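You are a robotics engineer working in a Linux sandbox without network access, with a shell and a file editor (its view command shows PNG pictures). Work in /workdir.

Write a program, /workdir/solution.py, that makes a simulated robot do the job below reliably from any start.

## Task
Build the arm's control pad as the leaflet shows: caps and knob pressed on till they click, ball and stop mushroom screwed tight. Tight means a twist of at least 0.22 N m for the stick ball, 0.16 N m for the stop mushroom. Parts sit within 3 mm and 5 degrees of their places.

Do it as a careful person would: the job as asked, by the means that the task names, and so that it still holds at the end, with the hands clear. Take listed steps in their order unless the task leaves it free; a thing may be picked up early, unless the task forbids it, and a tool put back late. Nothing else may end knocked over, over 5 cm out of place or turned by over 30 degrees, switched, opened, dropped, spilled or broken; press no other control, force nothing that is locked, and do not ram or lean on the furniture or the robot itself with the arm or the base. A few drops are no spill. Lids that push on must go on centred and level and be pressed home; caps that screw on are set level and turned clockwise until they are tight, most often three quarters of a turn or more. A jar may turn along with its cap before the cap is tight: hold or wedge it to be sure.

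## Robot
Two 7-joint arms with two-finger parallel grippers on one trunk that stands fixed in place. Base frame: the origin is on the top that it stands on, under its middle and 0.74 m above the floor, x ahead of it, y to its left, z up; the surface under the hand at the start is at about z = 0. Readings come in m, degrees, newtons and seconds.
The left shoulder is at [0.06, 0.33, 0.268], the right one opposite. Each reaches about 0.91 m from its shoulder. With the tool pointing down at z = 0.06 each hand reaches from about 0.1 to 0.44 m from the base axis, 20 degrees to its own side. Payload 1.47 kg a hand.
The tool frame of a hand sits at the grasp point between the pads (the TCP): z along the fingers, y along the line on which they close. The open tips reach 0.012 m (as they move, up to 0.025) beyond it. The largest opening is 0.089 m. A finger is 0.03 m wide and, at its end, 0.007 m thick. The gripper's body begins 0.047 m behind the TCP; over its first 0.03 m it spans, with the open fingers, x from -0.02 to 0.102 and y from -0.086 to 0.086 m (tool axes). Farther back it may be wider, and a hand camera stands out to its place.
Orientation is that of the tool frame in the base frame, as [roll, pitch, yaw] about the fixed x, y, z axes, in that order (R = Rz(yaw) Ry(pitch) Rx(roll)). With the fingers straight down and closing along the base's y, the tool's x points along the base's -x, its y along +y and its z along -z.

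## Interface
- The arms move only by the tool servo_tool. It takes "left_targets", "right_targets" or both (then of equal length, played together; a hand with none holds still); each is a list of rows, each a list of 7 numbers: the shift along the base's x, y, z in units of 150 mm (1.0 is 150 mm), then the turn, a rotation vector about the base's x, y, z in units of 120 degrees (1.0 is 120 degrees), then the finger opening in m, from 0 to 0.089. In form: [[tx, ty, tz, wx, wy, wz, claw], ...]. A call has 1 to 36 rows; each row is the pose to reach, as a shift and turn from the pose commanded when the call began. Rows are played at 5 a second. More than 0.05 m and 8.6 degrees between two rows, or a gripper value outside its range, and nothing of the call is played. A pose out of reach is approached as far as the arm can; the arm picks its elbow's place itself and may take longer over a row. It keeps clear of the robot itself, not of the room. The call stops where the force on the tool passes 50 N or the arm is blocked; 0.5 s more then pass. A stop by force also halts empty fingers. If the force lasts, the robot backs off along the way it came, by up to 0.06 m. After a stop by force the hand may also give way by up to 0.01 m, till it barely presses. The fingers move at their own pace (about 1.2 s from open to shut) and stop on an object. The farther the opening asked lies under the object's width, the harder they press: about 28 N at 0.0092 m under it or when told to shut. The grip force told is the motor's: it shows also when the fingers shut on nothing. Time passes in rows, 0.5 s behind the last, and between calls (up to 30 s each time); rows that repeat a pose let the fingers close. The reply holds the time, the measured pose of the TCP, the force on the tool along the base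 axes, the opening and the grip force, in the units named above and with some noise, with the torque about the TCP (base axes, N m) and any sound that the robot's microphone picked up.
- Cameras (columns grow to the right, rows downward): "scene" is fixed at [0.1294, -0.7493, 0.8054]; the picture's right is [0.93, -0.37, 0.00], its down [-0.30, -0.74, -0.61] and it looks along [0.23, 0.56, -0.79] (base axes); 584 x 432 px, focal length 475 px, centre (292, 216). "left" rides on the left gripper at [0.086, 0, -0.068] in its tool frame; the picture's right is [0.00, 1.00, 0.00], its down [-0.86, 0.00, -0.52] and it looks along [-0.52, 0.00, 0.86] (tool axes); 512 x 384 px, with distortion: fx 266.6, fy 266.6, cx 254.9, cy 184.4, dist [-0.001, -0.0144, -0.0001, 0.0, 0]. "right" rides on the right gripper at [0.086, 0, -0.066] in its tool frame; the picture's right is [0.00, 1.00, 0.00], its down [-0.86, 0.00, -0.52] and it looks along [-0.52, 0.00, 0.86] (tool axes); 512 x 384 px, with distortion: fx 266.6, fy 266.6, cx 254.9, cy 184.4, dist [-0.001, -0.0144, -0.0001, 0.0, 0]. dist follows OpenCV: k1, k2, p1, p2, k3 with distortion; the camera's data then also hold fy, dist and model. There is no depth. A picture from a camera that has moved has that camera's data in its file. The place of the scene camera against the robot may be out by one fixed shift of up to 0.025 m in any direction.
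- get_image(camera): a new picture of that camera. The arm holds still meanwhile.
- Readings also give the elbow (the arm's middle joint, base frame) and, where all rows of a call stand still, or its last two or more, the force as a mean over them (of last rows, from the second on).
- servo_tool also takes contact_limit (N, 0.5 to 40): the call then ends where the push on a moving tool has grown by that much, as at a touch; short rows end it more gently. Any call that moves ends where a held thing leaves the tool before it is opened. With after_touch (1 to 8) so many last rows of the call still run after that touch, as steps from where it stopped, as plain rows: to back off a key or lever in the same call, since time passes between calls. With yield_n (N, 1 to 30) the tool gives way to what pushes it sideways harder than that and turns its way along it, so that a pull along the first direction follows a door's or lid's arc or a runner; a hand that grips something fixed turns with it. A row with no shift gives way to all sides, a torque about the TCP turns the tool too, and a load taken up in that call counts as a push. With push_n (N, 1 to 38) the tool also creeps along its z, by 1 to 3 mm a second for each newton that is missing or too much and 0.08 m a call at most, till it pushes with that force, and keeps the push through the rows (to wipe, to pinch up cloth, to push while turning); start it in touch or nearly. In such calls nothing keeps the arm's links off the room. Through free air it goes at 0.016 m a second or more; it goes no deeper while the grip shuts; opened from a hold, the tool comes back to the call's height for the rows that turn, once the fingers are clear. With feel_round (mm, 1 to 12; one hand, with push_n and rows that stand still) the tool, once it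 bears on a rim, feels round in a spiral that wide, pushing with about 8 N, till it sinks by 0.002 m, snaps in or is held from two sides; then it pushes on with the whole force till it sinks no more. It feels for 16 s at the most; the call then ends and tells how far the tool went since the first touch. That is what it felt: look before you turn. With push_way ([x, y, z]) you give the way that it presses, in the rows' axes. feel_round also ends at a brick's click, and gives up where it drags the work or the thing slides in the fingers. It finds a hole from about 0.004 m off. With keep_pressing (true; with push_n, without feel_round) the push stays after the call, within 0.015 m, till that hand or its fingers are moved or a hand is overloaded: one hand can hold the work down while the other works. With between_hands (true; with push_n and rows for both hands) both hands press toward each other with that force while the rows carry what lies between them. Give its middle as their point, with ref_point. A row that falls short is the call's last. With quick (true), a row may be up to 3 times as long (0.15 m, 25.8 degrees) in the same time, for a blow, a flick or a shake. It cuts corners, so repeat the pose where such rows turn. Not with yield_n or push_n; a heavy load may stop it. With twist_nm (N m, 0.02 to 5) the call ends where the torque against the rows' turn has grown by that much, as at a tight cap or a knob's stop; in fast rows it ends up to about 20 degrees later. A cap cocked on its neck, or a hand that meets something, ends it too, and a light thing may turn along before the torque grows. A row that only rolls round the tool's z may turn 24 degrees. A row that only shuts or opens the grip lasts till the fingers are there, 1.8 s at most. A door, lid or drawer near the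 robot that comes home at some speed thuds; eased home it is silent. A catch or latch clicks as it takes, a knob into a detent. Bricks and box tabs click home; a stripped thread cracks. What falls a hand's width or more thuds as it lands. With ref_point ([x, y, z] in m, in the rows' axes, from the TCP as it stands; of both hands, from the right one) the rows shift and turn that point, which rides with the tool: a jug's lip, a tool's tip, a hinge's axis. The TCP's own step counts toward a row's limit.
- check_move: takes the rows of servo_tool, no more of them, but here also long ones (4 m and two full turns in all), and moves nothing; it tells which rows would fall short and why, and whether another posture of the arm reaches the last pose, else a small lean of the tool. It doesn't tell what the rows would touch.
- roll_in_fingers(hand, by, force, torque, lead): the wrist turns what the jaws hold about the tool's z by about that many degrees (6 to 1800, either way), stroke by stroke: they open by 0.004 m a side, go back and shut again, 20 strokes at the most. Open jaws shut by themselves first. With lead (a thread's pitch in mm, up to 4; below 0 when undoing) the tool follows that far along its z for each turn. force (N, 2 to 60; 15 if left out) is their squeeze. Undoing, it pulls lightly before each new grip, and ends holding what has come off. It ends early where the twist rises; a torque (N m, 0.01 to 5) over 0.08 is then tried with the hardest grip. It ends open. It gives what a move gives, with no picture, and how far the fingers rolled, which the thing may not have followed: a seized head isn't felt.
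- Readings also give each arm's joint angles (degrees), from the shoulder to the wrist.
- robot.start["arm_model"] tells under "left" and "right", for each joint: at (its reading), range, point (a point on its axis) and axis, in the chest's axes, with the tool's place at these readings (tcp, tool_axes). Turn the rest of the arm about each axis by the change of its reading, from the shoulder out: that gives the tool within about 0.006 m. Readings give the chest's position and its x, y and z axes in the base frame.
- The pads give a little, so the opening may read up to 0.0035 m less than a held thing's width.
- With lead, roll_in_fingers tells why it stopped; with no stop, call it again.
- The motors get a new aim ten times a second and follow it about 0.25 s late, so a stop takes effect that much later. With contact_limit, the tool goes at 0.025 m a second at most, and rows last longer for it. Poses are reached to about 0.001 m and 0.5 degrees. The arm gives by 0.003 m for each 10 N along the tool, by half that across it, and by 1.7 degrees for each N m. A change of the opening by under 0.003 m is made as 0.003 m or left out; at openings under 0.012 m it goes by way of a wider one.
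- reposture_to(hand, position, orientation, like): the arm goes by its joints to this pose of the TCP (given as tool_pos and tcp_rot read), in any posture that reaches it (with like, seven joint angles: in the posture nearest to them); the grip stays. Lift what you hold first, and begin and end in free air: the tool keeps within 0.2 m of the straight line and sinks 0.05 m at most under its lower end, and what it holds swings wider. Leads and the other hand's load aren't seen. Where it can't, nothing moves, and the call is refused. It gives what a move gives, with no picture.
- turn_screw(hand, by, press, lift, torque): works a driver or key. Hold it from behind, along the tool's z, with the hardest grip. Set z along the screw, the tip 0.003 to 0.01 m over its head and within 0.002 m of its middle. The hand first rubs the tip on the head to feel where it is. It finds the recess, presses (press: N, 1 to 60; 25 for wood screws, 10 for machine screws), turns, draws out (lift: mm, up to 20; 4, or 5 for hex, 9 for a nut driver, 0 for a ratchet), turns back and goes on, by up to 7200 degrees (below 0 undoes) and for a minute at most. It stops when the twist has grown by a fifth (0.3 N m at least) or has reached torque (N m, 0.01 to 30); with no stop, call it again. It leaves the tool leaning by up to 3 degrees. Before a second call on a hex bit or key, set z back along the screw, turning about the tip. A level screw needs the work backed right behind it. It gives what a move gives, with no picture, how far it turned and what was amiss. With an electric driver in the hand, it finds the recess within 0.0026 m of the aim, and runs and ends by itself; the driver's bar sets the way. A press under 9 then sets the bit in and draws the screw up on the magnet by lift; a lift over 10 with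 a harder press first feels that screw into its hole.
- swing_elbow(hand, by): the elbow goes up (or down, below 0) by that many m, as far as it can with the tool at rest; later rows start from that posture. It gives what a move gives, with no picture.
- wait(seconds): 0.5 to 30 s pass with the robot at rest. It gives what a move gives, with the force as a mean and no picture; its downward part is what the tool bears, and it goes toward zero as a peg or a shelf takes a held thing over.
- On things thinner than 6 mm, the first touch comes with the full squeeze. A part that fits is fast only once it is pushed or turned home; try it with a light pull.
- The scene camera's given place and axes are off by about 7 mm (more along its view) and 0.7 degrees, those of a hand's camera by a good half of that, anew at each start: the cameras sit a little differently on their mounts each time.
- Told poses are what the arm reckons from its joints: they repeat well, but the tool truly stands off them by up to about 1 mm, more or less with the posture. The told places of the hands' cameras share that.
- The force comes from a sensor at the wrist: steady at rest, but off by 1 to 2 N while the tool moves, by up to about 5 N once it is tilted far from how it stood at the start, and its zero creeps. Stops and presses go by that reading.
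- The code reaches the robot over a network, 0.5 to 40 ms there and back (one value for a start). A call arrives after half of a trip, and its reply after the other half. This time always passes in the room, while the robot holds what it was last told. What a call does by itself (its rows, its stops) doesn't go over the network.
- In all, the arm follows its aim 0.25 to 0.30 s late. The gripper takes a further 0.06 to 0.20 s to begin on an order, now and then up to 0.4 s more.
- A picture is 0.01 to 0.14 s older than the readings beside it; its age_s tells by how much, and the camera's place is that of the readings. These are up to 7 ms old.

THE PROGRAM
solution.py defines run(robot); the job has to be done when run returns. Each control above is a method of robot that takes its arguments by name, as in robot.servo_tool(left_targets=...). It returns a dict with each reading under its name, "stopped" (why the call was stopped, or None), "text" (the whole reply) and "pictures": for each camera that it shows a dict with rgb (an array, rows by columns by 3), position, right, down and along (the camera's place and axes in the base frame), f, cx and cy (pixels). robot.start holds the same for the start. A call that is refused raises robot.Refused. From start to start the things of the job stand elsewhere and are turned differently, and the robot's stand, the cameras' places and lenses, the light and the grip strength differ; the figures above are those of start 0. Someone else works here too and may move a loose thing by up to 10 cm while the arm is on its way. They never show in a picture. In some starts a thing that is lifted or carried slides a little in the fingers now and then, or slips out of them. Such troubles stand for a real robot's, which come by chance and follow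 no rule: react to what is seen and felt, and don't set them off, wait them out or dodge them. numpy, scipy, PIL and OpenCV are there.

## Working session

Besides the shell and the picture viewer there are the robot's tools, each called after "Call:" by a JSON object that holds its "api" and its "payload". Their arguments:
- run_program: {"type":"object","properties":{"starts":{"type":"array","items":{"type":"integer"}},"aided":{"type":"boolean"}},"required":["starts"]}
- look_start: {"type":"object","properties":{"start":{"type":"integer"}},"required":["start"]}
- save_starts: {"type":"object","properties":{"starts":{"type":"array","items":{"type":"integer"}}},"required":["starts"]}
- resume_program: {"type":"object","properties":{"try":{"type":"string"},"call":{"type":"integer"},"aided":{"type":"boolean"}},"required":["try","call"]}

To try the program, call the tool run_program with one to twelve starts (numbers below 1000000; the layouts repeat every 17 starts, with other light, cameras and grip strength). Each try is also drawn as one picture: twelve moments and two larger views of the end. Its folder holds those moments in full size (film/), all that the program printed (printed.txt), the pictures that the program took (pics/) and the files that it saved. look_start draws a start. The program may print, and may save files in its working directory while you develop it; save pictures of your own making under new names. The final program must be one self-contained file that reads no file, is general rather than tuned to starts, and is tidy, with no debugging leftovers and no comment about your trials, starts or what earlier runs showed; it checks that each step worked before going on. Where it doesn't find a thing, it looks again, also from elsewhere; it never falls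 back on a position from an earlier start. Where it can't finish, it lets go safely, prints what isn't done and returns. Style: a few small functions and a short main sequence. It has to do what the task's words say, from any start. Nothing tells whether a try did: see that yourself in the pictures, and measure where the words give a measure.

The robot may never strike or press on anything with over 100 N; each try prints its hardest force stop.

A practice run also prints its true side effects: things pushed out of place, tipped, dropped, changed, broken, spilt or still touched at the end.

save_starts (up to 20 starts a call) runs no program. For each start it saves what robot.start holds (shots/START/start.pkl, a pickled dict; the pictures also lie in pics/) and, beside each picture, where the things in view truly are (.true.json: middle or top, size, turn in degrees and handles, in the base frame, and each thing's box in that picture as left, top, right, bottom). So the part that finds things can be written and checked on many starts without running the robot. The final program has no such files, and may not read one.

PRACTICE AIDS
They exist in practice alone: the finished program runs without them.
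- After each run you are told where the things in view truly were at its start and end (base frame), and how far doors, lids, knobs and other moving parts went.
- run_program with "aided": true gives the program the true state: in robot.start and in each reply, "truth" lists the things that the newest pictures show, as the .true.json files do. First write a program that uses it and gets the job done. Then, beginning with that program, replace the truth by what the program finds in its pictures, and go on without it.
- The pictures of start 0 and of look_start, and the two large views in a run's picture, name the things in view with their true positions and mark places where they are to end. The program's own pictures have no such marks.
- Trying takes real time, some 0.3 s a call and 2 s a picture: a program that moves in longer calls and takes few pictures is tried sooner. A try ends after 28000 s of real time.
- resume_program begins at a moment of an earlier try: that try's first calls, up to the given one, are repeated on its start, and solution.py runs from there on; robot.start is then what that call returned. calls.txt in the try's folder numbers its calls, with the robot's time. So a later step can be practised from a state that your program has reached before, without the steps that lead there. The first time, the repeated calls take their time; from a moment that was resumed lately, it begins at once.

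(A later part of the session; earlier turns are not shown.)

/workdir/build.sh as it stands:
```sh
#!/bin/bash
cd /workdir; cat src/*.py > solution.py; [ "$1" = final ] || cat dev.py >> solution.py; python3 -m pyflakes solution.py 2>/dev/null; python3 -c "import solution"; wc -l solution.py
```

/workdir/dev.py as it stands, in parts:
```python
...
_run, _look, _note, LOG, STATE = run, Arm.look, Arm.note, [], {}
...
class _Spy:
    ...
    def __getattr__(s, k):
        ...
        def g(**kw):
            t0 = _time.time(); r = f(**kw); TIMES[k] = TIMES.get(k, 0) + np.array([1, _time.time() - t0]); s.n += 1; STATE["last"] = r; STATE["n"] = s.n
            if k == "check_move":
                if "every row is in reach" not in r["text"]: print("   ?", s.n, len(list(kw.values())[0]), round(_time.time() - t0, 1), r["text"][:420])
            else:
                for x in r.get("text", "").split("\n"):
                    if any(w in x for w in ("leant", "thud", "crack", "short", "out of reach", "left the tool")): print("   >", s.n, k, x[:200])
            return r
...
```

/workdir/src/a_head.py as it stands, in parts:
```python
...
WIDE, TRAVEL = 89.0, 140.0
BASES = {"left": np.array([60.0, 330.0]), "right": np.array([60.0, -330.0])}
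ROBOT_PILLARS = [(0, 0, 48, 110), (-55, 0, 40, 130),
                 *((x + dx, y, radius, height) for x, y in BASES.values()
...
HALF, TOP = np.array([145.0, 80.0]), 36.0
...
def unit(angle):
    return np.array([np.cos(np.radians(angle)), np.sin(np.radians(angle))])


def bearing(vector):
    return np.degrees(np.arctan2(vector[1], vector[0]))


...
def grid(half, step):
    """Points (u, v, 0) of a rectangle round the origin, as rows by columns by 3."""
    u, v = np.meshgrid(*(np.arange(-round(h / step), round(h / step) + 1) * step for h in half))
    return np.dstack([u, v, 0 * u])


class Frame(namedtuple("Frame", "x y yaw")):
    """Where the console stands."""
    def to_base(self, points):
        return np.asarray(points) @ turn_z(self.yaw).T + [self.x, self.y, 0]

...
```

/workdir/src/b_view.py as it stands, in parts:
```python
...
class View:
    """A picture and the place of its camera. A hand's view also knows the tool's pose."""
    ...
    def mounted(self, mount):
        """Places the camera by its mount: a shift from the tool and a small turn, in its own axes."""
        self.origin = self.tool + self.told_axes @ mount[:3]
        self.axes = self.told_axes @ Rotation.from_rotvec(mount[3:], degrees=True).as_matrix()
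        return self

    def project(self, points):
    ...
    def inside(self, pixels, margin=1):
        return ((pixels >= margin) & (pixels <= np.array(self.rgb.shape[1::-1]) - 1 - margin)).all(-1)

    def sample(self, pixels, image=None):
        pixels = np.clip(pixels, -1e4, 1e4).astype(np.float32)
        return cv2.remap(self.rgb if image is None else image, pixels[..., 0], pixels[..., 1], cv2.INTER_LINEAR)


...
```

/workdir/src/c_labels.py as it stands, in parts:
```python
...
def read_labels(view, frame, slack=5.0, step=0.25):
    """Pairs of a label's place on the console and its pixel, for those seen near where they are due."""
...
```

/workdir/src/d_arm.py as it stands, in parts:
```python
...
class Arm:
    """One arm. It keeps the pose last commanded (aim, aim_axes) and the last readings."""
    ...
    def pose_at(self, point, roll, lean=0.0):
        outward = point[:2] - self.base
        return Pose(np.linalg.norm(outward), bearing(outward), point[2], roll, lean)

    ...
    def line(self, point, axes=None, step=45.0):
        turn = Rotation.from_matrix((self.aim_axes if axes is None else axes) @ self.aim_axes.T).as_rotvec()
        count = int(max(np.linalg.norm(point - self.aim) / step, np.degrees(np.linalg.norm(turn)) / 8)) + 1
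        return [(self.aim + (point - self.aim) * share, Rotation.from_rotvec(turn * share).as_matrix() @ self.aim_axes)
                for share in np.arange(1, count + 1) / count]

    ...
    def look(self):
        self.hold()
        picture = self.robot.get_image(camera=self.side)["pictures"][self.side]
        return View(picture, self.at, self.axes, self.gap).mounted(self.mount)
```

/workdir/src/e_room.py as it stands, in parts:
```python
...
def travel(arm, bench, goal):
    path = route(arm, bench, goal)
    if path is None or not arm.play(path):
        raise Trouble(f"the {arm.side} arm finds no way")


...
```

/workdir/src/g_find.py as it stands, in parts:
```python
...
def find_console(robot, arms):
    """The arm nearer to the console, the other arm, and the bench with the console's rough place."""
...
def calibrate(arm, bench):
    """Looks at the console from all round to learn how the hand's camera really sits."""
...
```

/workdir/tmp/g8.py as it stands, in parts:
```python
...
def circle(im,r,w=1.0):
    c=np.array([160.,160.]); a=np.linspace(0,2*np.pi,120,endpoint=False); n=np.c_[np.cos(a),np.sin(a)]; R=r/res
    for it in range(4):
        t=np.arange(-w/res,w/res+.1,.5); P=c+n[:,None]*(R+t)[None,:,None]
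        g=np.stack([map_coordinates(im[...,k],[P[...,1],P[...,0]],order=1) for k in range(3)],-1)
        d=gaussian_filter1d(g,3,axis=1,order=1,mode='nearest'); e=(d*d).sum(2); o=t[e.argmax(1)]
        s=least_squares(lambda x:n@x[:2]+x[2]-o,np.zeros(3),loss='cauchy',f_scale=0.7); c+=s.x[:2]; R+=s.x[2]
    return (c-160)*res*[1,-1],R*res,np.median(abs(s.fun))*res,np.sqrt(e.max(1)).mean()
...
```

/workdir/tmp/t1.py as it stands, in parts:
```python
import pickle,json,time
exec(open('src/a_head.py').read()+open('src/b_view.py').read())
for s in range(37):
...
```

Call:
{"api": "run_program", "payload": {"starts": [5]}}

```text
start 5: the program ran to its end; ended at 105 s after 172 calls; force stops 0; side effects: none; picture: runs/028_start5/film.png
truly, at the start (base frame, m): pad console middle [0.316, 0.163, 0.04], turned -134.0 degrees; button ring middle [0.357, 0.015, 0.006], turned -178.0 degrees; button ring middle [0.173, 0.303, 0.006], turned -51.0 degrees; button ring middle [0.516, 0.464, 0.006], turned 114.0 degrees; button ring middle [-0.088, 0.108, 0.006], turned -64.0 degrees; button ring middle [0.475, 0.133, 0.006], turned -3.0 degrees; dust disc middle [0.281, 0.397, 0.006], turned 60.0 degrees; stick sleeve middle [0.175, -0.083, 0.011], turned -137.0 degrees; stop collar middle [0.097, 0.166, 0.006], turned 140.0 degrees; button cap middle [0.24, 0.276, 0.01], turned -70.0 degrees; button cap middle [0.185, 0.204, 0.01], turned 62.0 degrees; button cap middle [0.125, 0.032, 0.01], turned 170.0 degrees; button cap middle [0.531, 0.283, 0.01], turned -61.0 degrees; stick ball middle [0.222, -0.06, 0.016], turned -146.0 degrees; stop mushroom middle [0.304, -0.053, 0.014], turned -34.0 degrees; speed knob middle [0.525, 0.349, 0.01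], turned -79.0 degrees
truly, at the end (base frame, m): pad console middle [0.316, 0.163, 0.04], turned -134.0 degrees; button ring middle [0.357, 0.015, 0.006], turned -178.0 degrees; button ring middle [0.173, 0.303, 0.006], turned -51.0 degrees; button ring middle [0.516, 0.464, 0.006], turned 114.0 degrees; button ring middle [-0.088, 0.108, 0.006], turned -64.0 degrees; button ring middle [0.475, 0.133, 0.006], turned -3.0 degrees; dust disc middle [0.281, 0.397, 0.006], turned 60.0 degrees; stick sleeve middle [0.175, -0.083, 0.011], turned -137.0 degrees; stop collar middle [0.097, 0.166, 0.006], turned 140.0 degrees; button cap middle [0.24, 0.276, 0.01], turned -70.0 degrees; button cap middle [0.185, 0.204, 0.01], turned 62.0 degrees; button cap middle [0.125, 0.032, 0.01], turned 170.0 degrees; button cap middle [0.068, 0.081, 0.01], turned 166.0 degrees; button cap middle [0.531, 0.283, 0.01], turned -61.0 degrees; stick ball middle [0.222, -0.06, 0.016], turned -146.0 degrees; stop mushroom middle [0.304, -0.053, 0.014], turned -34.0 degrees
pass 140 45 [(165, -10, 0), (185, 0, 0), (205, 0, 0), (225, 0, 0)]
pass 140 90 [(165, -10, 0), (185, 0, 0), (205, 0, 0), (225, 0, 0)]
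pass 140 135 [(165, -10, 0), (185, 0, 0), (205, 0, 0), (225, 0, 0)]
pass 140 180 [(165, -10, 0), (185, 0, 0), (205, 0, 0), (225, 0, 8)]
pass 140 225 [(165, -10, 0), (185, 0, 0), (205, 0, 0), (225, 0, 0)]
pass 140 270 [(165, -10, 0), (185, 0, 0), (205, 0, 0), (225, 0, 0)]
pass 140 315 [(165, -10, 0), (185, 0, 0), (205, 0, 0), (225, 0, 0)]
pass 260 45 [(165, -10, 0), (185, 0, 0), (205, 0, 0), (225, 0, 0)]
pass 260 90 [(165, -10, 0), (185, 0, 0), (205, 0, 0), (225, 0, 0)]
pass 260 135 [(165, -10, 0), (185, 0, 0), (205, 0, 0), (225, 0, 0)]
pass 260 180 [(165, -10, 0), (185, 0, 0), (205, 0, 0), (225, 0, 0)]
pass 260 225 [(165, -10, 0), (185, 0, 0), (205, 0, 0), (225, 0, 0)]
pass 260 270 [(165, -10, 0), (185, 0, 0), (205, 0, 0), (225, 0, 0)]
pass 260 315 [(165, -10, 0), (185, 0, 0), (205, 0, 0), (225, 0, 0)]
first blocked azimuth 45 270 [92, 84]
first blocked azimuth 45 335 [94, 86]
first blocked azimuth 45 400 [90, 84]
first blocked azimuth 45 480 [None, None]
first blocked azimuth 110 270 [88, 80]
first blocked azimuth 110 335 [92, 90]
first blocked azimuth 110 400 [96, 88]
first blocked azimuth 110 480 [None, None]
first blocked azimuth 180 270 [102, 86]
first blocked azimuth 180 335 [88, 82]
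first blocked azimuth 180 400 [100, 92]
first blocked azimuth 180 480 [90, None]
first blocked azimuth 250 270 [96, 88]
first blocked azimuth 250 335 [94, 90]
first blocked azimuth 250 400 [100, 94]
first blocked azimuth 250 480 [None, None]
first blocked azimuth 315 270 [108, 96]
first blocked azimuth 315 335 [96, 84]
first blocked azimuth 315 400 [92, 86]
first blocked azimuth 315 480 [None, None]
calls 76 pictures 1 real 125 {'get_image': array([2.  , 2.16]), 'check_move': array([36.  ,  9.41]), 'servo_tool': array([38.  , 64.87])}
```

```bash
cd /workdir; cat > tmp/common.py <<'E'
import pickle,json,time,glob,sys
exec(''.join(open(f).read() for f in sorted(glob.glob('/workdir/src/*.py'))))
np.set_printoptions(suppress=True,precision=2,linewidth=190)
def load(run):
    d=pickle.load(open(glob.glob(f'/workdir/runs/{run}*/log.pkl')[0],'rb')); out=[]
    for e in d['views']:
        p=dict(e['picture']); p['rgb']=cv2.imdecode(p['rgb'],1)
        v=View(p,e['tool'],e['tool_axes'],e['gap']).mounted(d['mounts'][e['side']]); v.truth=e['truth']; v.tag=e['tag']; v.call=e['call']; v.side=e['side']; v.extra=e.get('extra'); out.append(v)
    return out,Frame(*d['frame'])
def bgr(v): return v.rgb.astype(np.uint8)[...,::-1].copy()
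def sheet(ims,cols,out='/workdir/tmp/a.png',scale=1):
    ims=[cv2.resize(i,None,fx=scale,fy=scale,interpolation=cv2.INTER_AREA if scale<1 else cv2.INTER_CUBIC) for i in ims]
    while len(ims)%cols: ims.append(ims[0]*0)
    cv2.imwrite(out,np.vstack([np.hstack(ims[i:i+cols]) for i in range(0,len(ims),cols)]))
E
cat > tmp/t5.py <<'E'
exec(open('tmp/common.py').read())
ims=[]
for run in ('027_start5','027_start16'):
    V,f=load(run)
    for i,v in enumerate(V):
        if v.inside(v.project([0,0,60]),30):
            im=bgr(v)
            for z in (0,50,100,150,200):
                for a in range(0,360,15): cv2.circle(im,tuple(v.project([*48*unit(a),z]).round().astype(int).tolist()),1,(0,255,0) if z%100 else (0,0,255),-1)
            cv2.line(im,*[tuple(v.project(p).round().astype(int).tolist()) for p in ([0,0,100],[60,0,100])],(255,0,0),1)
            cv2.putText(im,f'{run} {i}',(5,15),0,.5,(0,255,255)); ims.append(im)
sheet(ims[:12],4)
E
python3 tmp/t5.py
```

```text
(no output)
```

View /workdir/tmp/a.png

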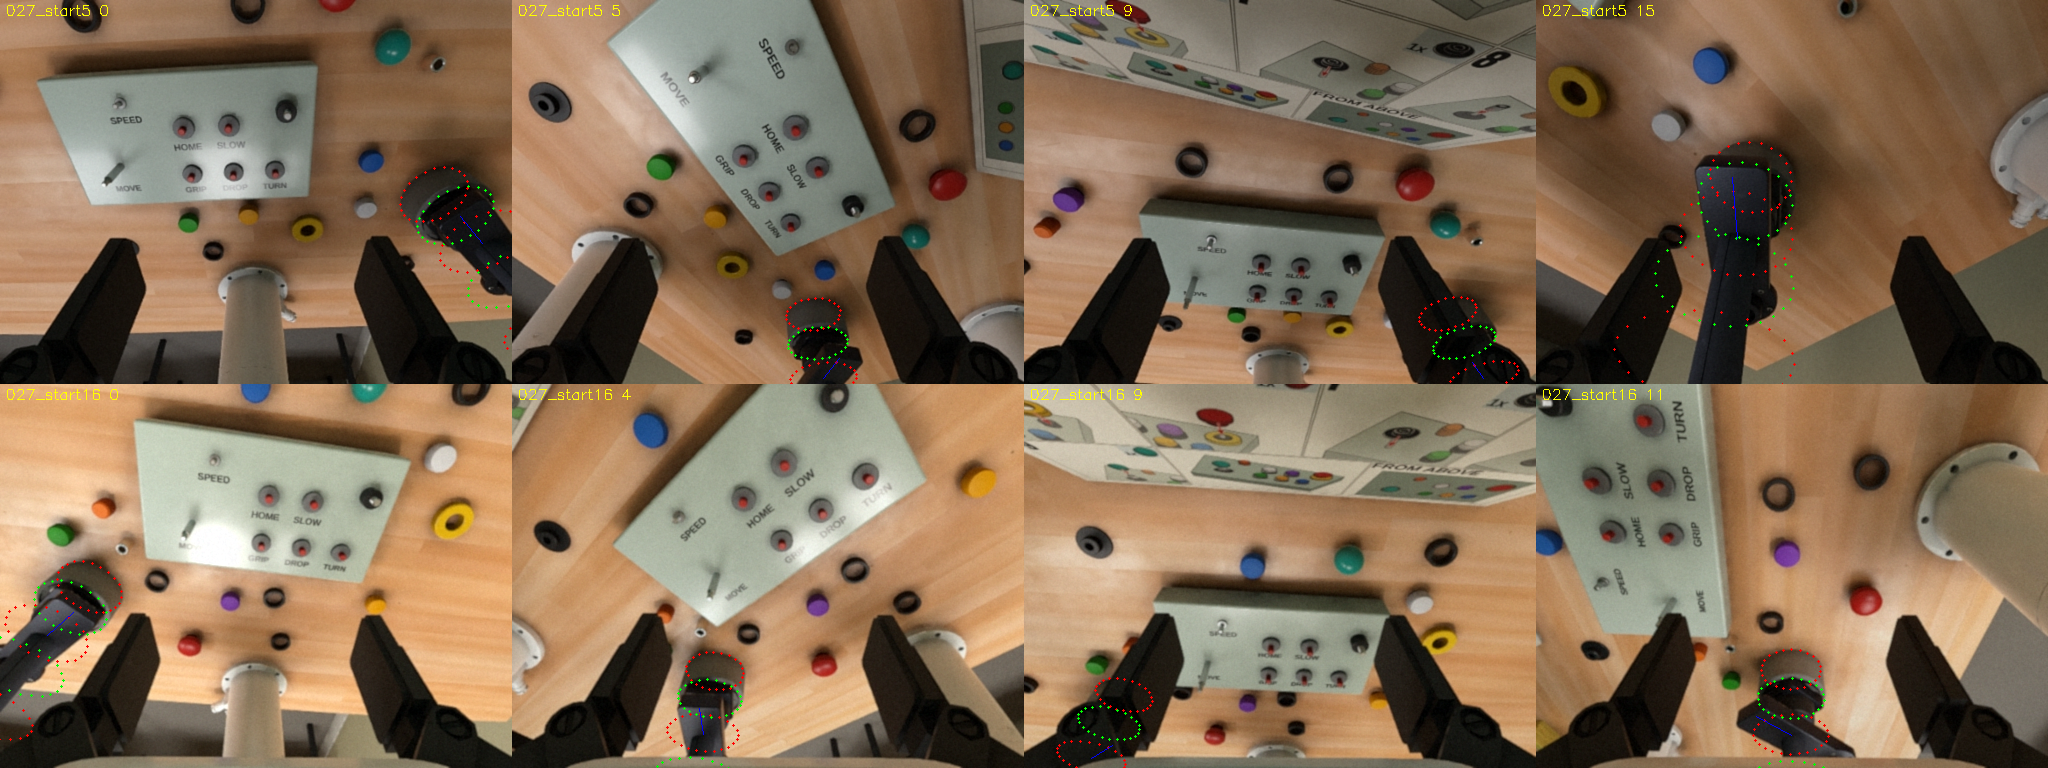

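```bash
cd /workdir; python3 - <<'E'
s=open('src/a_head.py').read()
s=s.replace("(0, 0, 48, 110), (-55, 0, 40, 130),","(0, 0, 48, 110), (45, 0, 32, 120), (-50, 0, 35, 130), (25, 0, 28, 400),")
open('src/a_head.py','w').write(s)
E
cat > src/z_main.py <<'E'


def run(robot):
    arm, helper, bench = find_console(robot, [Arm(robot, side) for side in BASES])
    views = calibrate(arm, bench)
    print(arm.side, np.array(bench.frame), arm.mount.round(2), [len(read_labels(v, bench.frame)) for v in views])
    things = {tuple(t["centre"]): t for e in LOG for t in e["truth"] if t["size"][0] < 0.06}
    seen = []
    for k, (c, t) in enumerate(sorted(things.items(), key=lambda i: bearing(np.array(i[0][:2]) * 1000 - arm.base))):
        c = np.array(c) * 1000
        if "sleeve" not in t["name"] and any(np.linalg.norm(c - s) < 130 for s in seen):
            continue
        goal = arm.pose_at(np.r_[c[:2], 140], (180, 130, 230)[k % 3])
        goal = goal._replace(radius=max(goal.radius, 200))
        arm.opening = t["size"][0] * 1000 + 22
        with suppress(Trouble):
            travel(arm, bench, goal)
            arm.look()
            seen.append(c)
    with suppress(Trouble):
        point = bench.frame.to_base([0, 110, 200])
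        arm.opening = WIDE
        travel(arm, bench, arm.pose_at(point, 35 if (bench.frame.yaw + 90 - bearing(point[:2] - arm.base)) % 360 < 180 else 325, 15))
        arm.look()
E
python3 - <<'E'
s=open('/workdir/dev.py').read()
s=s.replace('''print("   ?", s.n, len(list(kw.values())[0]), round(_time.time() - t0, 1), r["text"][:420])''','''print("   ?", s.n, len(list(kw.values())[0]), r["text"].split("(", 1)[-1][:50])''')
open('/workdir/dev.py','w').write(s)
E
./build.sh
```

```text
497 solution.py
```

Call:
{"api": "run_program", "payload": {"starts": [2,3,4,6,7,12], "aided": true}}

```text
start 2: the program ran to its end; ended at 95 s after 72 calls; force stops 0; side effects: none; picture: runs/029_start2/film.png
truly, at the start (base frame, m): pad console middle [0.36, -0.25, 0.04], turned -90.0 degrees; button ring middle [0.465, -0.499, 0.006], turned 49.0 degrees; button ring middle [0.489, 0.042, 0.006], turned -97.0 degrees; button ring middle [0.185, 0.036, 0.006], turned 126.0 degrees; button ring middle [0.251, -0.431, 0.006], turned -6.0 degrees; button ring middle [0.51, -0.288, 0.006], turned -35.0 degrees; dust disc middle [0.307, -0.012, 0.006], turned 176.0 degrees; stick sleeve middle [0.199, -0.239, 0.011], turned -47.0 degrees; stop collar middle [0.38, -0.535, 0.006], turned -121.0 degrees; button cap middle [0.226, -0.159, 0.01], turned 65.0 degrees; button cap middle [0.348, -0.458, 0.01], turned 79.0 degrees; button cap middle [0.089, -0.049, 0.01], turned -178.0 degrees; button cap middle [0.196, -0.372, 0.01], turned -175.0 degrees; button cap middle [0.25, 0.067, 0.01], turned 82.0 degrees; stick ball middle [0.217, -0.315, 0.016], turned 50.0 degrees; stop mushroom middle [0.507, -0.38, 0.014], turned -75.0 degrees
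truly, at the end (base frame, m): pad console middle [0.36, -0.25, 0.04], turned -90.0 degrees; button ring middle [0.465, -0.499, 0.006], turned 49.0 degrees; button ring middle [0.489, 0.042, 0.006], turned -97.0 degrees; button ring middle [0.185, 0.036, 0.006], turned 126.0 degrees; button ring middle [0.251, -0.431, 0.006], turned -6.0 degrees; button ring middle [0.51, -0.288, 0.006], turned -35.0 degrees; dust disc middle [0.307, -0.012, 0.006], turned 176.0 degrees; stick sleeve middle [0.199, -0.239, 0.011], turned -47.0 degrees; stop collar middle [0.38, -0.535, 0.006], turned -121.0 degrees; button cap middle [0.226, -0.159, 0.01], turned 65.0 degrees; button cap middle [0.348, -0.458, 0.01], turned 79.0 degrees; button cap middle [0.089, -0.049, 0.01], turned -178.0 degrees; button cap middle [0.196, -0.372, 0.01], turned -175.0 degrees; button cap middle [0.25, 0.067, 0.01], turned 82.0 degrees; stick ball middle [0.217, -0.315, 0.016], turned 50.0 degrees; stop mushroom middle [0.507, -0.38, 0.014], turned -75.0 degrees
right [ 361.02 -249.1   -89.95] [  -1.86  -45.12 -103.04   -0.48    0.21   -0.42] [6, 5, 7, 7, 7, 6, 6, 7]
calls 72 pictures 17 real 131 {'get_image': array([18.  , 21.71]), 'check_move': array([18.  , 10.32]), 'servo_tool': array([36.  , 83.96])}

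start 3: the program ran to its end; ended at 133 s after 106 calls; force stops 0; side effects: none; picture: runs/029_start3/film.png
truly, at the start (base frame, m): pad console middle [0.356, -0.3, 0.04], turned -90.0 degrees; button ring middle [0.42, -0.484, 0.006], turned -52.0 degrees; button ring middle [0.5, -0.289, 0.006], turned -138.0 degrees; button ring middle [0.369, -0.104, 0.006], turned -122.0 degrees; button ring middle [0.476, -0.129, 0.006], turned -88.0 degrees; button ring middle [0.445, 0.007, 0.006], turned -85.0 degrees; dust disc middle [0.341, 0.148, 0.006], turned -129.0 degrees; stick sleeve middle [0.246, -0.032, 0.011], turned 9.0 degrees; button cap middle [0.162, -0.194, 0.01], turned 61.0 degrees; button cap middle [0.093, -0.253, 0.01], turned 69.0 degrees; button cap middle [0.309, -0.057, 0.01], turned 148.0 degrees; button cap middle [0.384, -0.58, 0.01], turned -152.0 degrees; button cap middle [0.579, 0.012, 0.01], turned -65.0 degrees; stick ball middle [0.235, -0.499, 0.016], turned 21.0 degrees; stop mushroom middle [0.177, -0.267, 0.014], turned -163.0 degrees; speed knob middle [0.443, -0.07, 0.01], turned -71.0 degrees
truly, at the end (base frame, m): pad console middle [0.356, -0.3, 0.04], turned -90.0 degrees; button ring middle [0.42, -0.484, 0.006], turned -52.0 degrees; button ring middle [0.5, -0.289, 0.006], turned -138.0 degrees; button ring middle [0.369, -0.104, 0.006], turned -122.0 degrees; button ring middle [0.476, -0.129, 0.006], turned -88.0 degrees; button ring middle [0.445, 0.007, 0.006], turned -85.0 degrees; dust disc middle [0.341, 0.148, 0.006], turned -129.0 degrees; stick sleeve middle [0.246, -0.032, 0.011], turned 9.0 degrees; button cap middle [0.162, -0.194, 0.01], turned 61.0 degrees; button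 cap middle [0.093, -0.253, 0.01], turned 69.0 degrees; button cap middle [0.309, -0.057, 0.01], turned 148.0 degrees; button cap middle [0.384, -0.58, 0.01], turned -152.0 degrees; button cap middle [0.579, 0.012, 0.01], turned -65.0 degrees; stick ball middle [0.235, -0.499, 0.016], turned 21.0 degrees; stop mushroom middle [0.177, -0.267, 0.014], turned -163.0 degrees; speed knob middle [0.443, -0.07, 0.01], turned -71.0 degrees
   ? 20 18 row 17: the arm is stretched; short by 0.018 m and
   ? 21 30 row 29: the arm is stretched; short by 0.016 m and
   ? 22 18 row 17: the arm is stretched; short by 0.018 m and
   ? 23 30 row 29: the arm is stretched; short by 0.016 m and
   ? 24 18 row 15: the arm is stretched; short by 0.006 m and
   ? 25 30 row 28: the arm is stretched; short by 0.043 m and
right [ 356.89 -300.03  -90.14] [  -0.01  -35.01 -106.57    0.      0.02   -0.32] [5, 5, 7, 5, 7, 6, 6, 7]
calls 106 pictures 23 real 196 {'get_image': array([25.  , 28.48]), 'check_move': array([31. , 29.1]), 'servo_tool': array([ 50.  , 112.22])}

start 4: the program ran to its end; ended at 105 s after 80 calls; force stops 0; side effects: none; picture: runs/029_start4/film.png
truly, at the start (base frame, m): pad console middle [0.352, -0.212, 0.04], turned -97.0 degrees; button ring middle [0.187, -0.252, 0.006], turned -13.0 degrees; button ring middle [0.161, 0.135, 0.006], turned 166.0 degrees; button ring middle [0.349, 0.156, 0.006], turned 14.0 degrees; button ring middle [0.118, -0.082, 0.006], turned 53.0 degrees; button ring middle [0.35, -0.006, 0.006], turned 31.0 degrees; dust disc middle [0.221, -0.001, 0.006], turned 85.0 degrees; stick sleeve middle [0.273, -0.408, 0.011], turned 8.0 degrees; stop collar middle [0.252, -0.546, 0.006], turned 17.0 degrees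; button cap middle [0.184, -0.152, 0.01], turned 74.0 degrees; button cap middle [0.553, -0.478, 0.01], turned 68.0 degrees; button cap middle [0.497, -0.132, 0.01], turned -82.0 degrees; button cap middle [0.484, -0.184, 0.01], turned 157.0 degrees; button cap middle [0.508, 0.005, 0.01], turned 59.0 degrees; stick ball middle [0.49, -0.464, 0.016], turned 87.0 degrees; stop mushroom middle [0.431, -0.455, 0.014], turned 90.0 degrees
truly, at the end (base frame, m): pad console middle [0.352, -0.212, 0.04], turned -97.0 degrees; button ring middle [0.187, -0.252, 0.006], turned -13.0 degrees; button ring middle [0.161, 0.135, 0.006], turned 166.0 degrees; button ring middle [0.349, 0.156, 0.006], turned 14.0 degrees; button ring middle [0.118, -0.082, 0.006], turned 53.0 degrees; button ring middle [0.35, -0.006, 0.006], turned 31.0 degrees; dust disc middle [0.221, -0.001, 0.006], turned 85.0 degrees; stick sleeve middle [0.273, -0.408, 0.011], turned 8.0 degrees; button cap middle [0.184, -0.152, 0.01], turned 74.0 degrees; button cap middle [0.553, -0.478, 0.01], turned 68.0 degrees; button cap middle [0.497, -0.132, 0.01], turned -82.0 degrees; button cap middle [0.484, -0.184, 0.01], turned 157.0 degrees; button cap middle [0.508, 0.005, 0.01], turned 59.0 degrees; stick ball middle [0.49, -0.464, 0.016], turned 87.0 degrees; stop mushroom middle [0.431, -0.455, 0.014], turned 90.0 degrees; speed knob middle [0.159, 0.022, 0.01], turned -14.0 degrees
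right [ 352.82 -211.45  -97.09] [   5.23  -42.02 -111.31   -0.02   -0.06    0.51] [6, 6, 7, 7, 7, 5, 7, 7]
calls 80 pictures 19 real 143 {'get_image': array([20.  , 24.63]), 'check_move': array([20.  , 11.01]), 'servo_tool': array([40.  , 92.33])}

start 6: the program ran to its end; ended at 103 s after 83 calls; force stops 0; side effects: none; picture: runs/029_start6/film.png
truly, at the start (base frame, m): pad console middle [0.348, 0.111, 0.04], turned -135.0 degrees; button ring middle [0.145, -0.081, 0.006], turned 152.0 degrees; button ring middle [0.497, 0.444, 0.006], turned 77.0 degrees; button ring middle [0.413, 0.466, 0.006], turned -122.0 degrees; button ring middle [0.464, 0.297, 0.006], turned -25.0 degrees; button ring middle [0.65, 0.243, 0.006], turned -31.0 degrees; dust disc middle [0.533, 0.213, 0.006], turned 39.0 degrees; stick sleeve middle [0.124, 0.105, 0.011], turned -83.0 degrees; stop collar middle [0.192, -0.03, 0.006], turned -43.0 degrees; button cap middle [0.294, 0.234, 0.01], turned 93.0 degrees; button cap middle [0.174, -0.189, 0.01], turned 142.0 degrees; button cap middle [0.209, 0.207, 0.01], turned 52.0 degrees; button cap middle [0.377, -0.042, 0.01], turned 56.0 degrees; button cap middle [0.505, 0.089, 0.01], turned 114.0 degrees; stick ball middle [0.113, 0.022, 0.016], turned 148.0 degrees; stop mushroom middle [0.039, -0.146, 0.014], turned 109.0 degrees
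truly, at the end (base frame, m): pad console middle [0.348, 0.111, 0.04], turned -135.0 degrees; button ring middle [0.145, -0.081, 0.006], turned 152.0 degrees; button ring middle [0.497, 0.444, 0.006], turned 77.0 degrees; button ring middle [0.413, 0.466, 0.006], turned -122.0 degrees; button ring middle [0.65, 0.243, 0.006], turned -31.0 degrees; dust disc middle [0.533, 0.213, 0.006], turned 39.0 degrees; stick sleeve middle [0.124, 0.105, 0.011], turned -83.0 degrees; stop collar middle [0.192, -0.03, 0.006], turned -43.0 degrees; button cap middle [0.294, 0.234, 0.01], turned 93.0 degrees; button cap middle [0.174, -0.189, 0.01], turned 142.0 degrees; button cap middle [0.209, 0.207, 0.01], turned 52.0 degrees; button cap middle [0.377, -0.042, 0.01], turned 56.0 degrees; button cap middle [0.505, 0.089, 0.01], turned 114.0 degrees; stick ball middle [0.113, 0.022, 0.016], turned 148.0 degrees; stop mushroom middle [0.039, -0.146, 0.014], turned 109.0 degrees; leaflet middle [0.595, -0.048, 0.133], turned -136.0 degrees
left [ 348.7   110.64 -134.57] [   0.36  -39.52 -101.5    -0.16   -0.28   -0.22] [6, 5, 7, 6, 7, 6, 6, 7]
   ? 41 27 row 25: the arm would meet the other arm; short by
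   ? 42 29 row 25: the arm would meet the other arm; short by
   ? 43 33 row 30: the arm would meet the other arm; short by
calls 83 pictures 19 real 149 {'get_image': array([20.  , 25.06]), 'check_move': array([23.  , 14.11]), 'servo_tool': array([40.  , 95.17])}

start 7: the program ran to its end; ended at 101 s after 80 calls; force stops 0; side effects: none; picture: runs/029_start7/film.png
truly, at the start (base frame, m): pad console middle [0.34, -0.221, 0.04], turned -88.0 degrees; button ring middle [0.552, -0.514, 0.006], turned 4.0 degrees; button ring middle [0.153, 0.077, 0.006], turned 173.0 degrees; button ring middle [0.173, -0.216, 0.006], turned 14.0 degrees; button ring middle [0.276, 0.054, 0.006], turned -101.0 degrees; button ring middle [0.481, -0.062, 0.006], turned -179.0 degrees; dust disc middle [0.287, 0.134, 0.006], turned 52.0 degrees; stick sleeve middle [0.076, -0.494, 0.011], turned -116.0 degrees; stop collar middle [0.206, -0.394, 0.006], turned -59.0 degrees; button cap middle [0.211, -0.153, 0.01], turned 29.0 degrees; button cap middle [0.374, -0.569, 0.01], turned -64.0 degrees; button cap middle [0.497, -0.236, 0.01], turned 138.0 degrees; button cap middle [0.313, -0.571, 0.01], turned 102.0 degrees; button cap middle [0.45, 0.021, 0.01], turned 13.0 degrees; stick ball middle [0.29, -0.432, 0.016], turned 83.0 degrees; stop mushroom middle [0.484, -0.382, 0.014], turned 64.0 degrees
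truly, at the end (base frame, m): pad console middle [0.34, -0.221, 0.04], turned -88.0 degrees; button ring middle [0.552, -0.514, 0.006], turned 4.0 degrees; button ring middle [0.153, 0.077, 0.006], turned 173.0 degrees; button ring middle [0.173, -0.216, 0.006], turned 14.0 degrees; button ring middle [0.276, 0.054, 0.006], turned -101.0 degrees; button ring middle [0.481, -0.062, 0.006], turned -179.0 degrees; dust disc middle [0.287, 0.134, 0.006], turned 52.0 degrees; stop collar middle [0.206, -0.394, 0.006], turned -59.0 degrees; button cap middle [0.211, -0.153, 0.01], turned 29.0 degrees; button cap middle [0.374, -0.569, 0.01], turned -64.0 degrees; button cap middle [0.497, -0.236, 0.01], turned 138.0 degrees; button cap middle [0.313, -0.571, 0.01], turned 102.0 degrees; button cap middle [0.45, 0.021, 0.01], turned 13.0 degrees; stick ball middle [0.29, -0.432, 0.016], turned 83.0 degrees; stop mushroom middle [0.484, -0.382, 0.014], turned 64.0 degrees; speed knob middle [0.498, -0.118, 0.01], turned -42.0 degrees
right [ 341.17 -221.07  -88.03] [  -0.54  -36.17 -101.59   -0.24    0.41   -0.55] [6, 5, 7, 7, 7, 5, 6, 7]
calls 80 pictures 19 real 140 {'get_image': array([20.  , 25.64]), 'check_move': array([20.  ,  9.68]), 'servo_tool': array([40.  , 92.05])}

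start 12: the program ran to its end; ended at 102 s after 76 calls; force stops 0; side effects: none; picture: runs/029_start12/film.png
truly, at the start (base frame, m): pad console middle [0.325, 0.17, 0.04], turned -135.0 degrees; button ring middle [0.28, 0.307, 0.006], turned 51.0 degrees; button ring middle [0.709, 0.24, 0.006], turned -45.0 degrees; button ring middle [0.422, 0.369, 0.006], turned 47.0 degrees; button ring middle [0.329, 0.38, 0.006], turned -180.0 degrees; dust disc middle [0.567, 0.427, 0.006], turned -133.0 degrees; stick sleeve middle [0.431, 0.096, 0.011], turned 95.0 degrees; button cap middle [0.377, 0.018, 0.01], turned 95.0 degrees; button cap middle [0.091, 0.104, 0.01], turned -13.0 degrees; button cap middle [0.482, 0.119, 0.01], turned -35.0 degrees; button cap middle [0.212, 0.362, 0.01], turned -16.0 degrees; button cap middle [0.52, 0.336, 0.01], turned 6.0 degrees; stick ball middle [0.283, -0.055, 0.016], turned 106.0 degrees; stop mushroom middle [0.167, 0.281, 0.014], turned 153.0 degrees; speed knob middle [0.257, 0.409, 0.01], turned -146.0 degrees; leaflet middle [0.545, -0.014, 0.133], turned -134.0 degrees
truly, at the end (base frame, m): pad console middle [0.325, 0.17, 0.04], turned -135.0 degrees; button ring middle [0.28, 0.307, 0.006], turned 51.0 degrees; button ring middle [0.709, 0.24, 0.006], turned -45.0 degrees; button ring middle [0.422, 0.369, 0.006], turned 47.0 degrees; button ring middle [0.329, 0.38, 0.006], turned -180.0 degrees; dust disc middle [0.567, 0.427, 0.006], turned -133.0 degrees; stick sleeve middle [0.431, 0.096, 0.011], turned 95.0 degrees; stop collar middle [0.157, -0.175, 0.006], turned 171.0 degrees; button cap middle [0.377, 0.018, 0.01], turned 95.0 degrees; button cap middle [0.091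, 0.104, 0.01], turned -13.0 degrees; button cap middle [0.482, 0.119, 0.01], turned -35.0 degrees; button cap middle [0.212, 0.362, 0.01], turned -16.0 degrees; button cap middle [0.52, 0.336, 0.01], turned 6.0 degrees; stick ball middle [0.283, -0.055, 0.016], turned 106.0 degrees; stop mushroom middle [0.167, 0.281, 0.014], turned 153.0 degrees; speed knob middle [0.257, 0.409, 0.01], turned -146.0 degrees
left [ 326.7   169.17 -134.79] [  -1.38  -40.22 -108.14   -0.5     0.02    0.11] [5, 5, 7, 6, 7, 6, 6, 7]
calls 76 pictures 18 real 139 {'get_image': array([19.  , 24.66]), 'check_move': array([19.  , 10.21]), 'servo_tool': array([38.  , 92.36])}
```

```bash
cd /workdir; cat > tmp/t6.py <<'E'
exec(open('tmp/common.py').read())
ims=[]
for run in ('027_start5','027_start16','029_start2','029_start3','029_start4','029_start6','029_start7','029_start12'):
    V,f=load(run); v=V[-1]
    u,s=np.meshgrid(np.arange(-240,240,.8),np.arange(330,0,-.8))
    im=v.sample(v.project(f.to_base(np.dstack([u,200+s*.588,s*.809])))).astype(np.uint8)[...,::-1].copy(); cv2.putText(im,run,(5,15),0,.5,(0,255,255)); ims.append(im)
sheet(ims,3)
E
python3 tmp/t6.py
```

```text
(no output)
```

View /workdir/tmp/a.png

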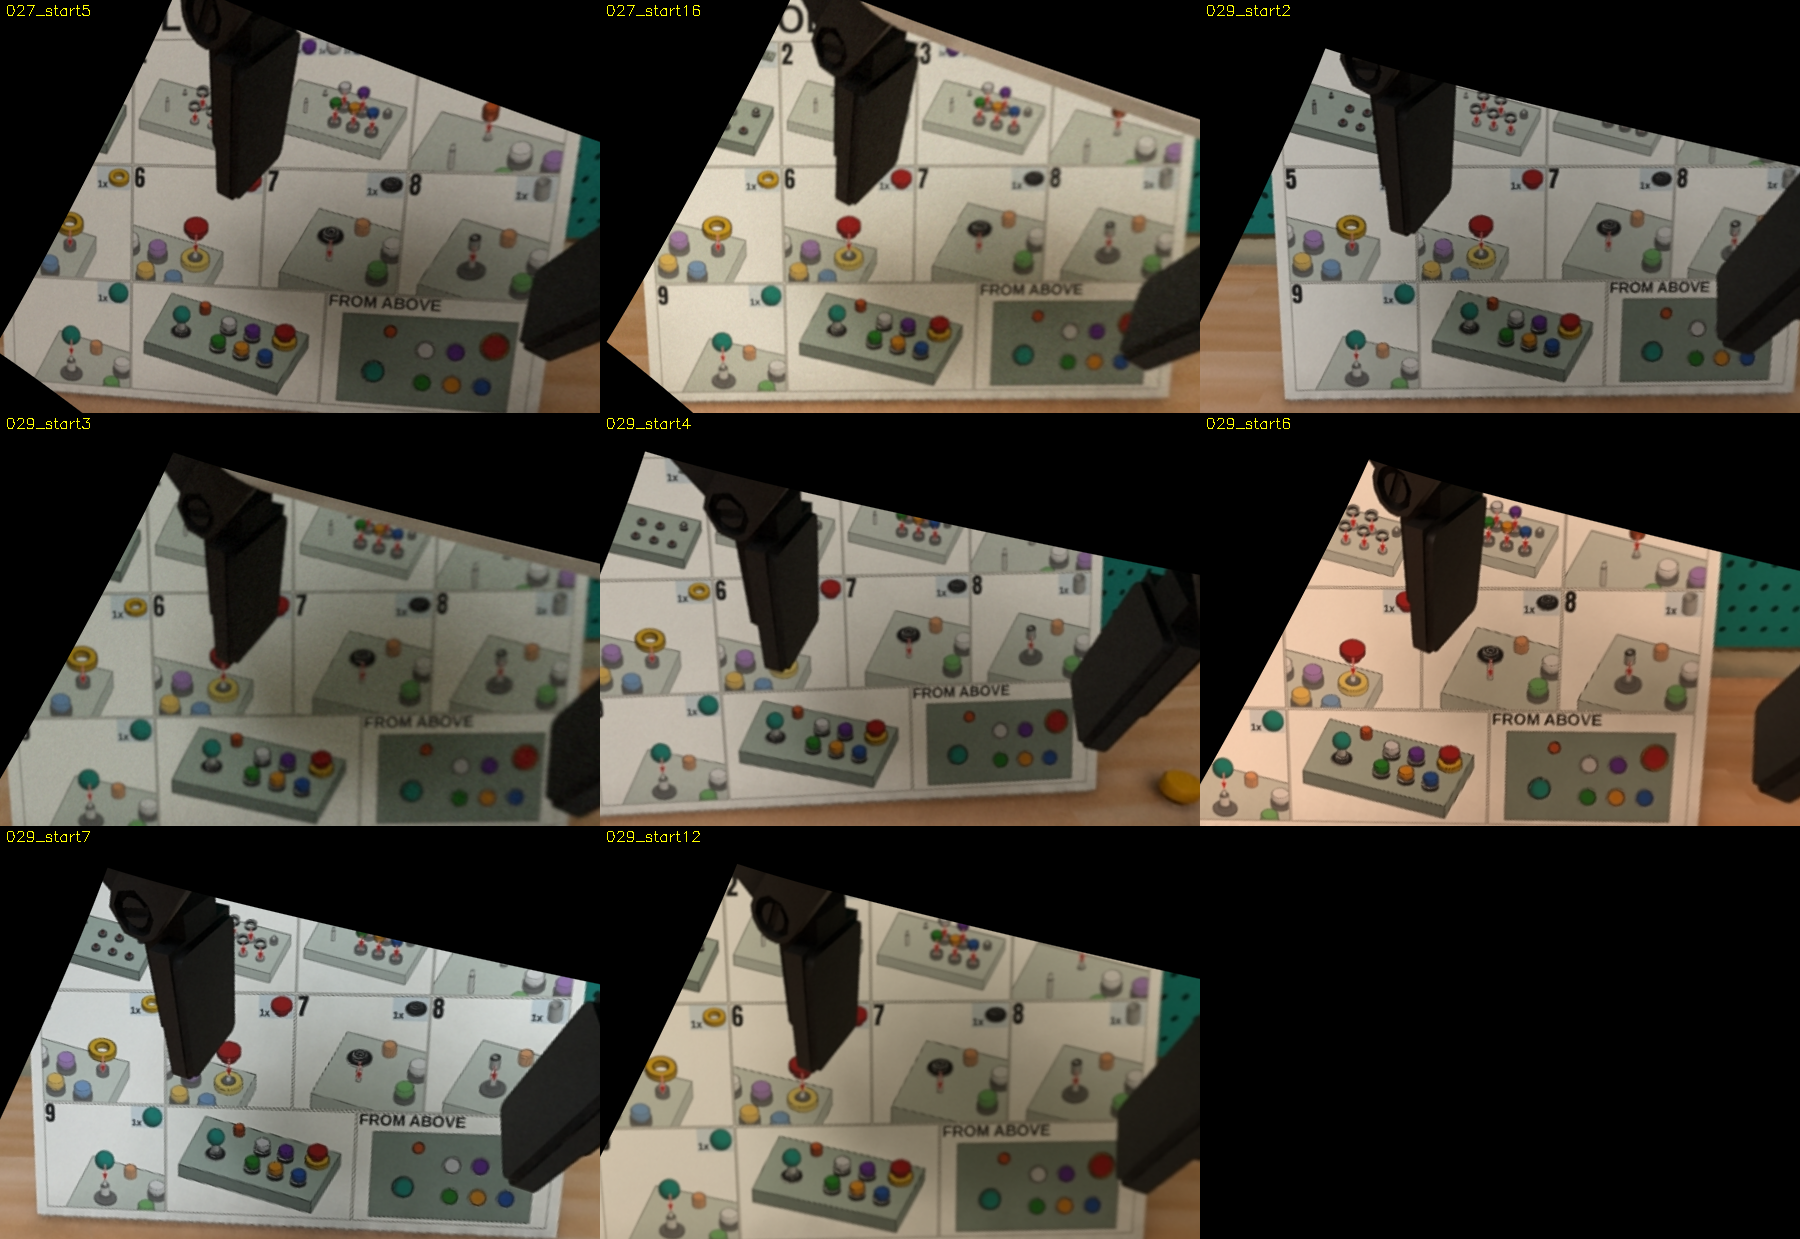

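```bash
cd /workdir; cat >> tmp/common.py <<'E'
RUNS=['025_start0','027_start5','027_start16','029_start2','029_start3','029_start4','029_start6','029_start7','029_start12']
def truths(V):
    T={}
    for v in V:
        for t in v.truth or []:
            if t['size'][0]<0.06: T[tuple(t['centre'])]=t['name'].split()[1]
    return [(n,np.array(c)*1000) for c,n in T.items()]
def top_colour(v,f):
    px=v.project(f.to_base(grid(HALF-10,5.0)+[0,0,TOP])); c=v.sample(px)[v.inside(px)&(px[...,1]<230)]
    return np.median(c,0) if len(c)>300 else None
E
cat > tmp/t7.py <<'E'
exec(open('tmp/common.py').read())
rows=[]
for run in RUNS:
    V,f=load(run); C=[top_colour(v,f) for v in V]; C=np.array([c for c in C if c is not None])
    print(run,np.median(C,0),'ratio',np.median(C/C[:,1:2],0),(C/C[:,1:2]).std(0).round(3)*100,C[:,1].round())
    gain=np.array([.93,1,.92])*150/np.median(C,0)
    row=[]
    for n,c in sorted(truths(V),key=lambda t:t[0]):
        cand=[(np.linalg.norm(v.origin-c),i) for i,v in enumerate(V) if v.inside(v.project(c),30) and v.project(c)[1]<215]
        cand.sort(); col=[]
        for d,i in ([cand[0],cand[len(cand)//2]] if cand else []):
            v=V[i]; s=266/((c-v.origin)@v.axes[:,2]); px=v.project(c)+grid((32,32),.6)[...,:2]*s
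            col.append((v.sample(px)*gain).clip(0,255).astype(np.uint8)[...,::-1])
        if col: row.append(np.vstack(col))
    rows.append(np.hstack(row+[row[0]*0]*(16-len(row))))
cv2.imwrite('tmp/a.png',np.vstack(rows))
E
python3 tmp/t7.py
```

```text
025_start0 [131.99 139.79 128.73] ratio [0.94 1.   0.92] [0.4 0.  0.8] [154. 154. 155. 139. 152. 143. 129. 137. 139. 141. 126. 142. 133. 135.]
027_start5 [123.33 132.36 123.15] ratio [0.93 1.   0.93] [0.6 0.  1.1] [154. 131. 115. 128. 136. 134. 113. 135. 155. 129.]
027_start16 [165.34 173.28 153.86] ratio [0.95 1.   0.88] [0.4 0.  0.7] [194. 187. 153. 175. 175. 176. 140. 148. 172. 141.]
029_start2 [122.57 134.95 129.24] ratio [0.91 1.   0.96] [0.5 0.  0.9] [138. 133. 123. 130. 144. 143. 122. 135. 146. 138. 126. 135.]
029_start3 [118.45 133.58 123.69] ratio [0.89 1.   0.93] [0.3 0.  1.2] [146. 151. 152. 133. 134. 124. 124. 126. 134. 131. 117. 144. 125. 105. 159. 136.]
029_start4 [133.1  143.19 132.85] ratio [0.93 1.   0.93] [0.5 0.  0.9] [155. 140. 128. 128. 150. 148. 143. 143. 157. 143. 165. 124. 142.]
029_start6 [157.04 146.84 125.08] ratio [1.07 1.   0.85] [0.5 0.  1. ] [147. 148. 129. 141. 159. 140. 130. 155. 164. 147. 143. 132. 150.]
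029_start7 [136.37 157.15 155.37] ratio [0.87 1.   0.99] [0.7 0.  0.7] [175. 155. 132. 158. 160. 156. 139. 157. 164. 157. 141. 157.]
029_start12 [144.42 150.02 130.15] ratio [0.96 1.   0.87] [0.6 0.  0.9] [154. 157. 133. 150. 148. 143. 143. 156. 165. 157. 139. 150. 115. 161.]
```

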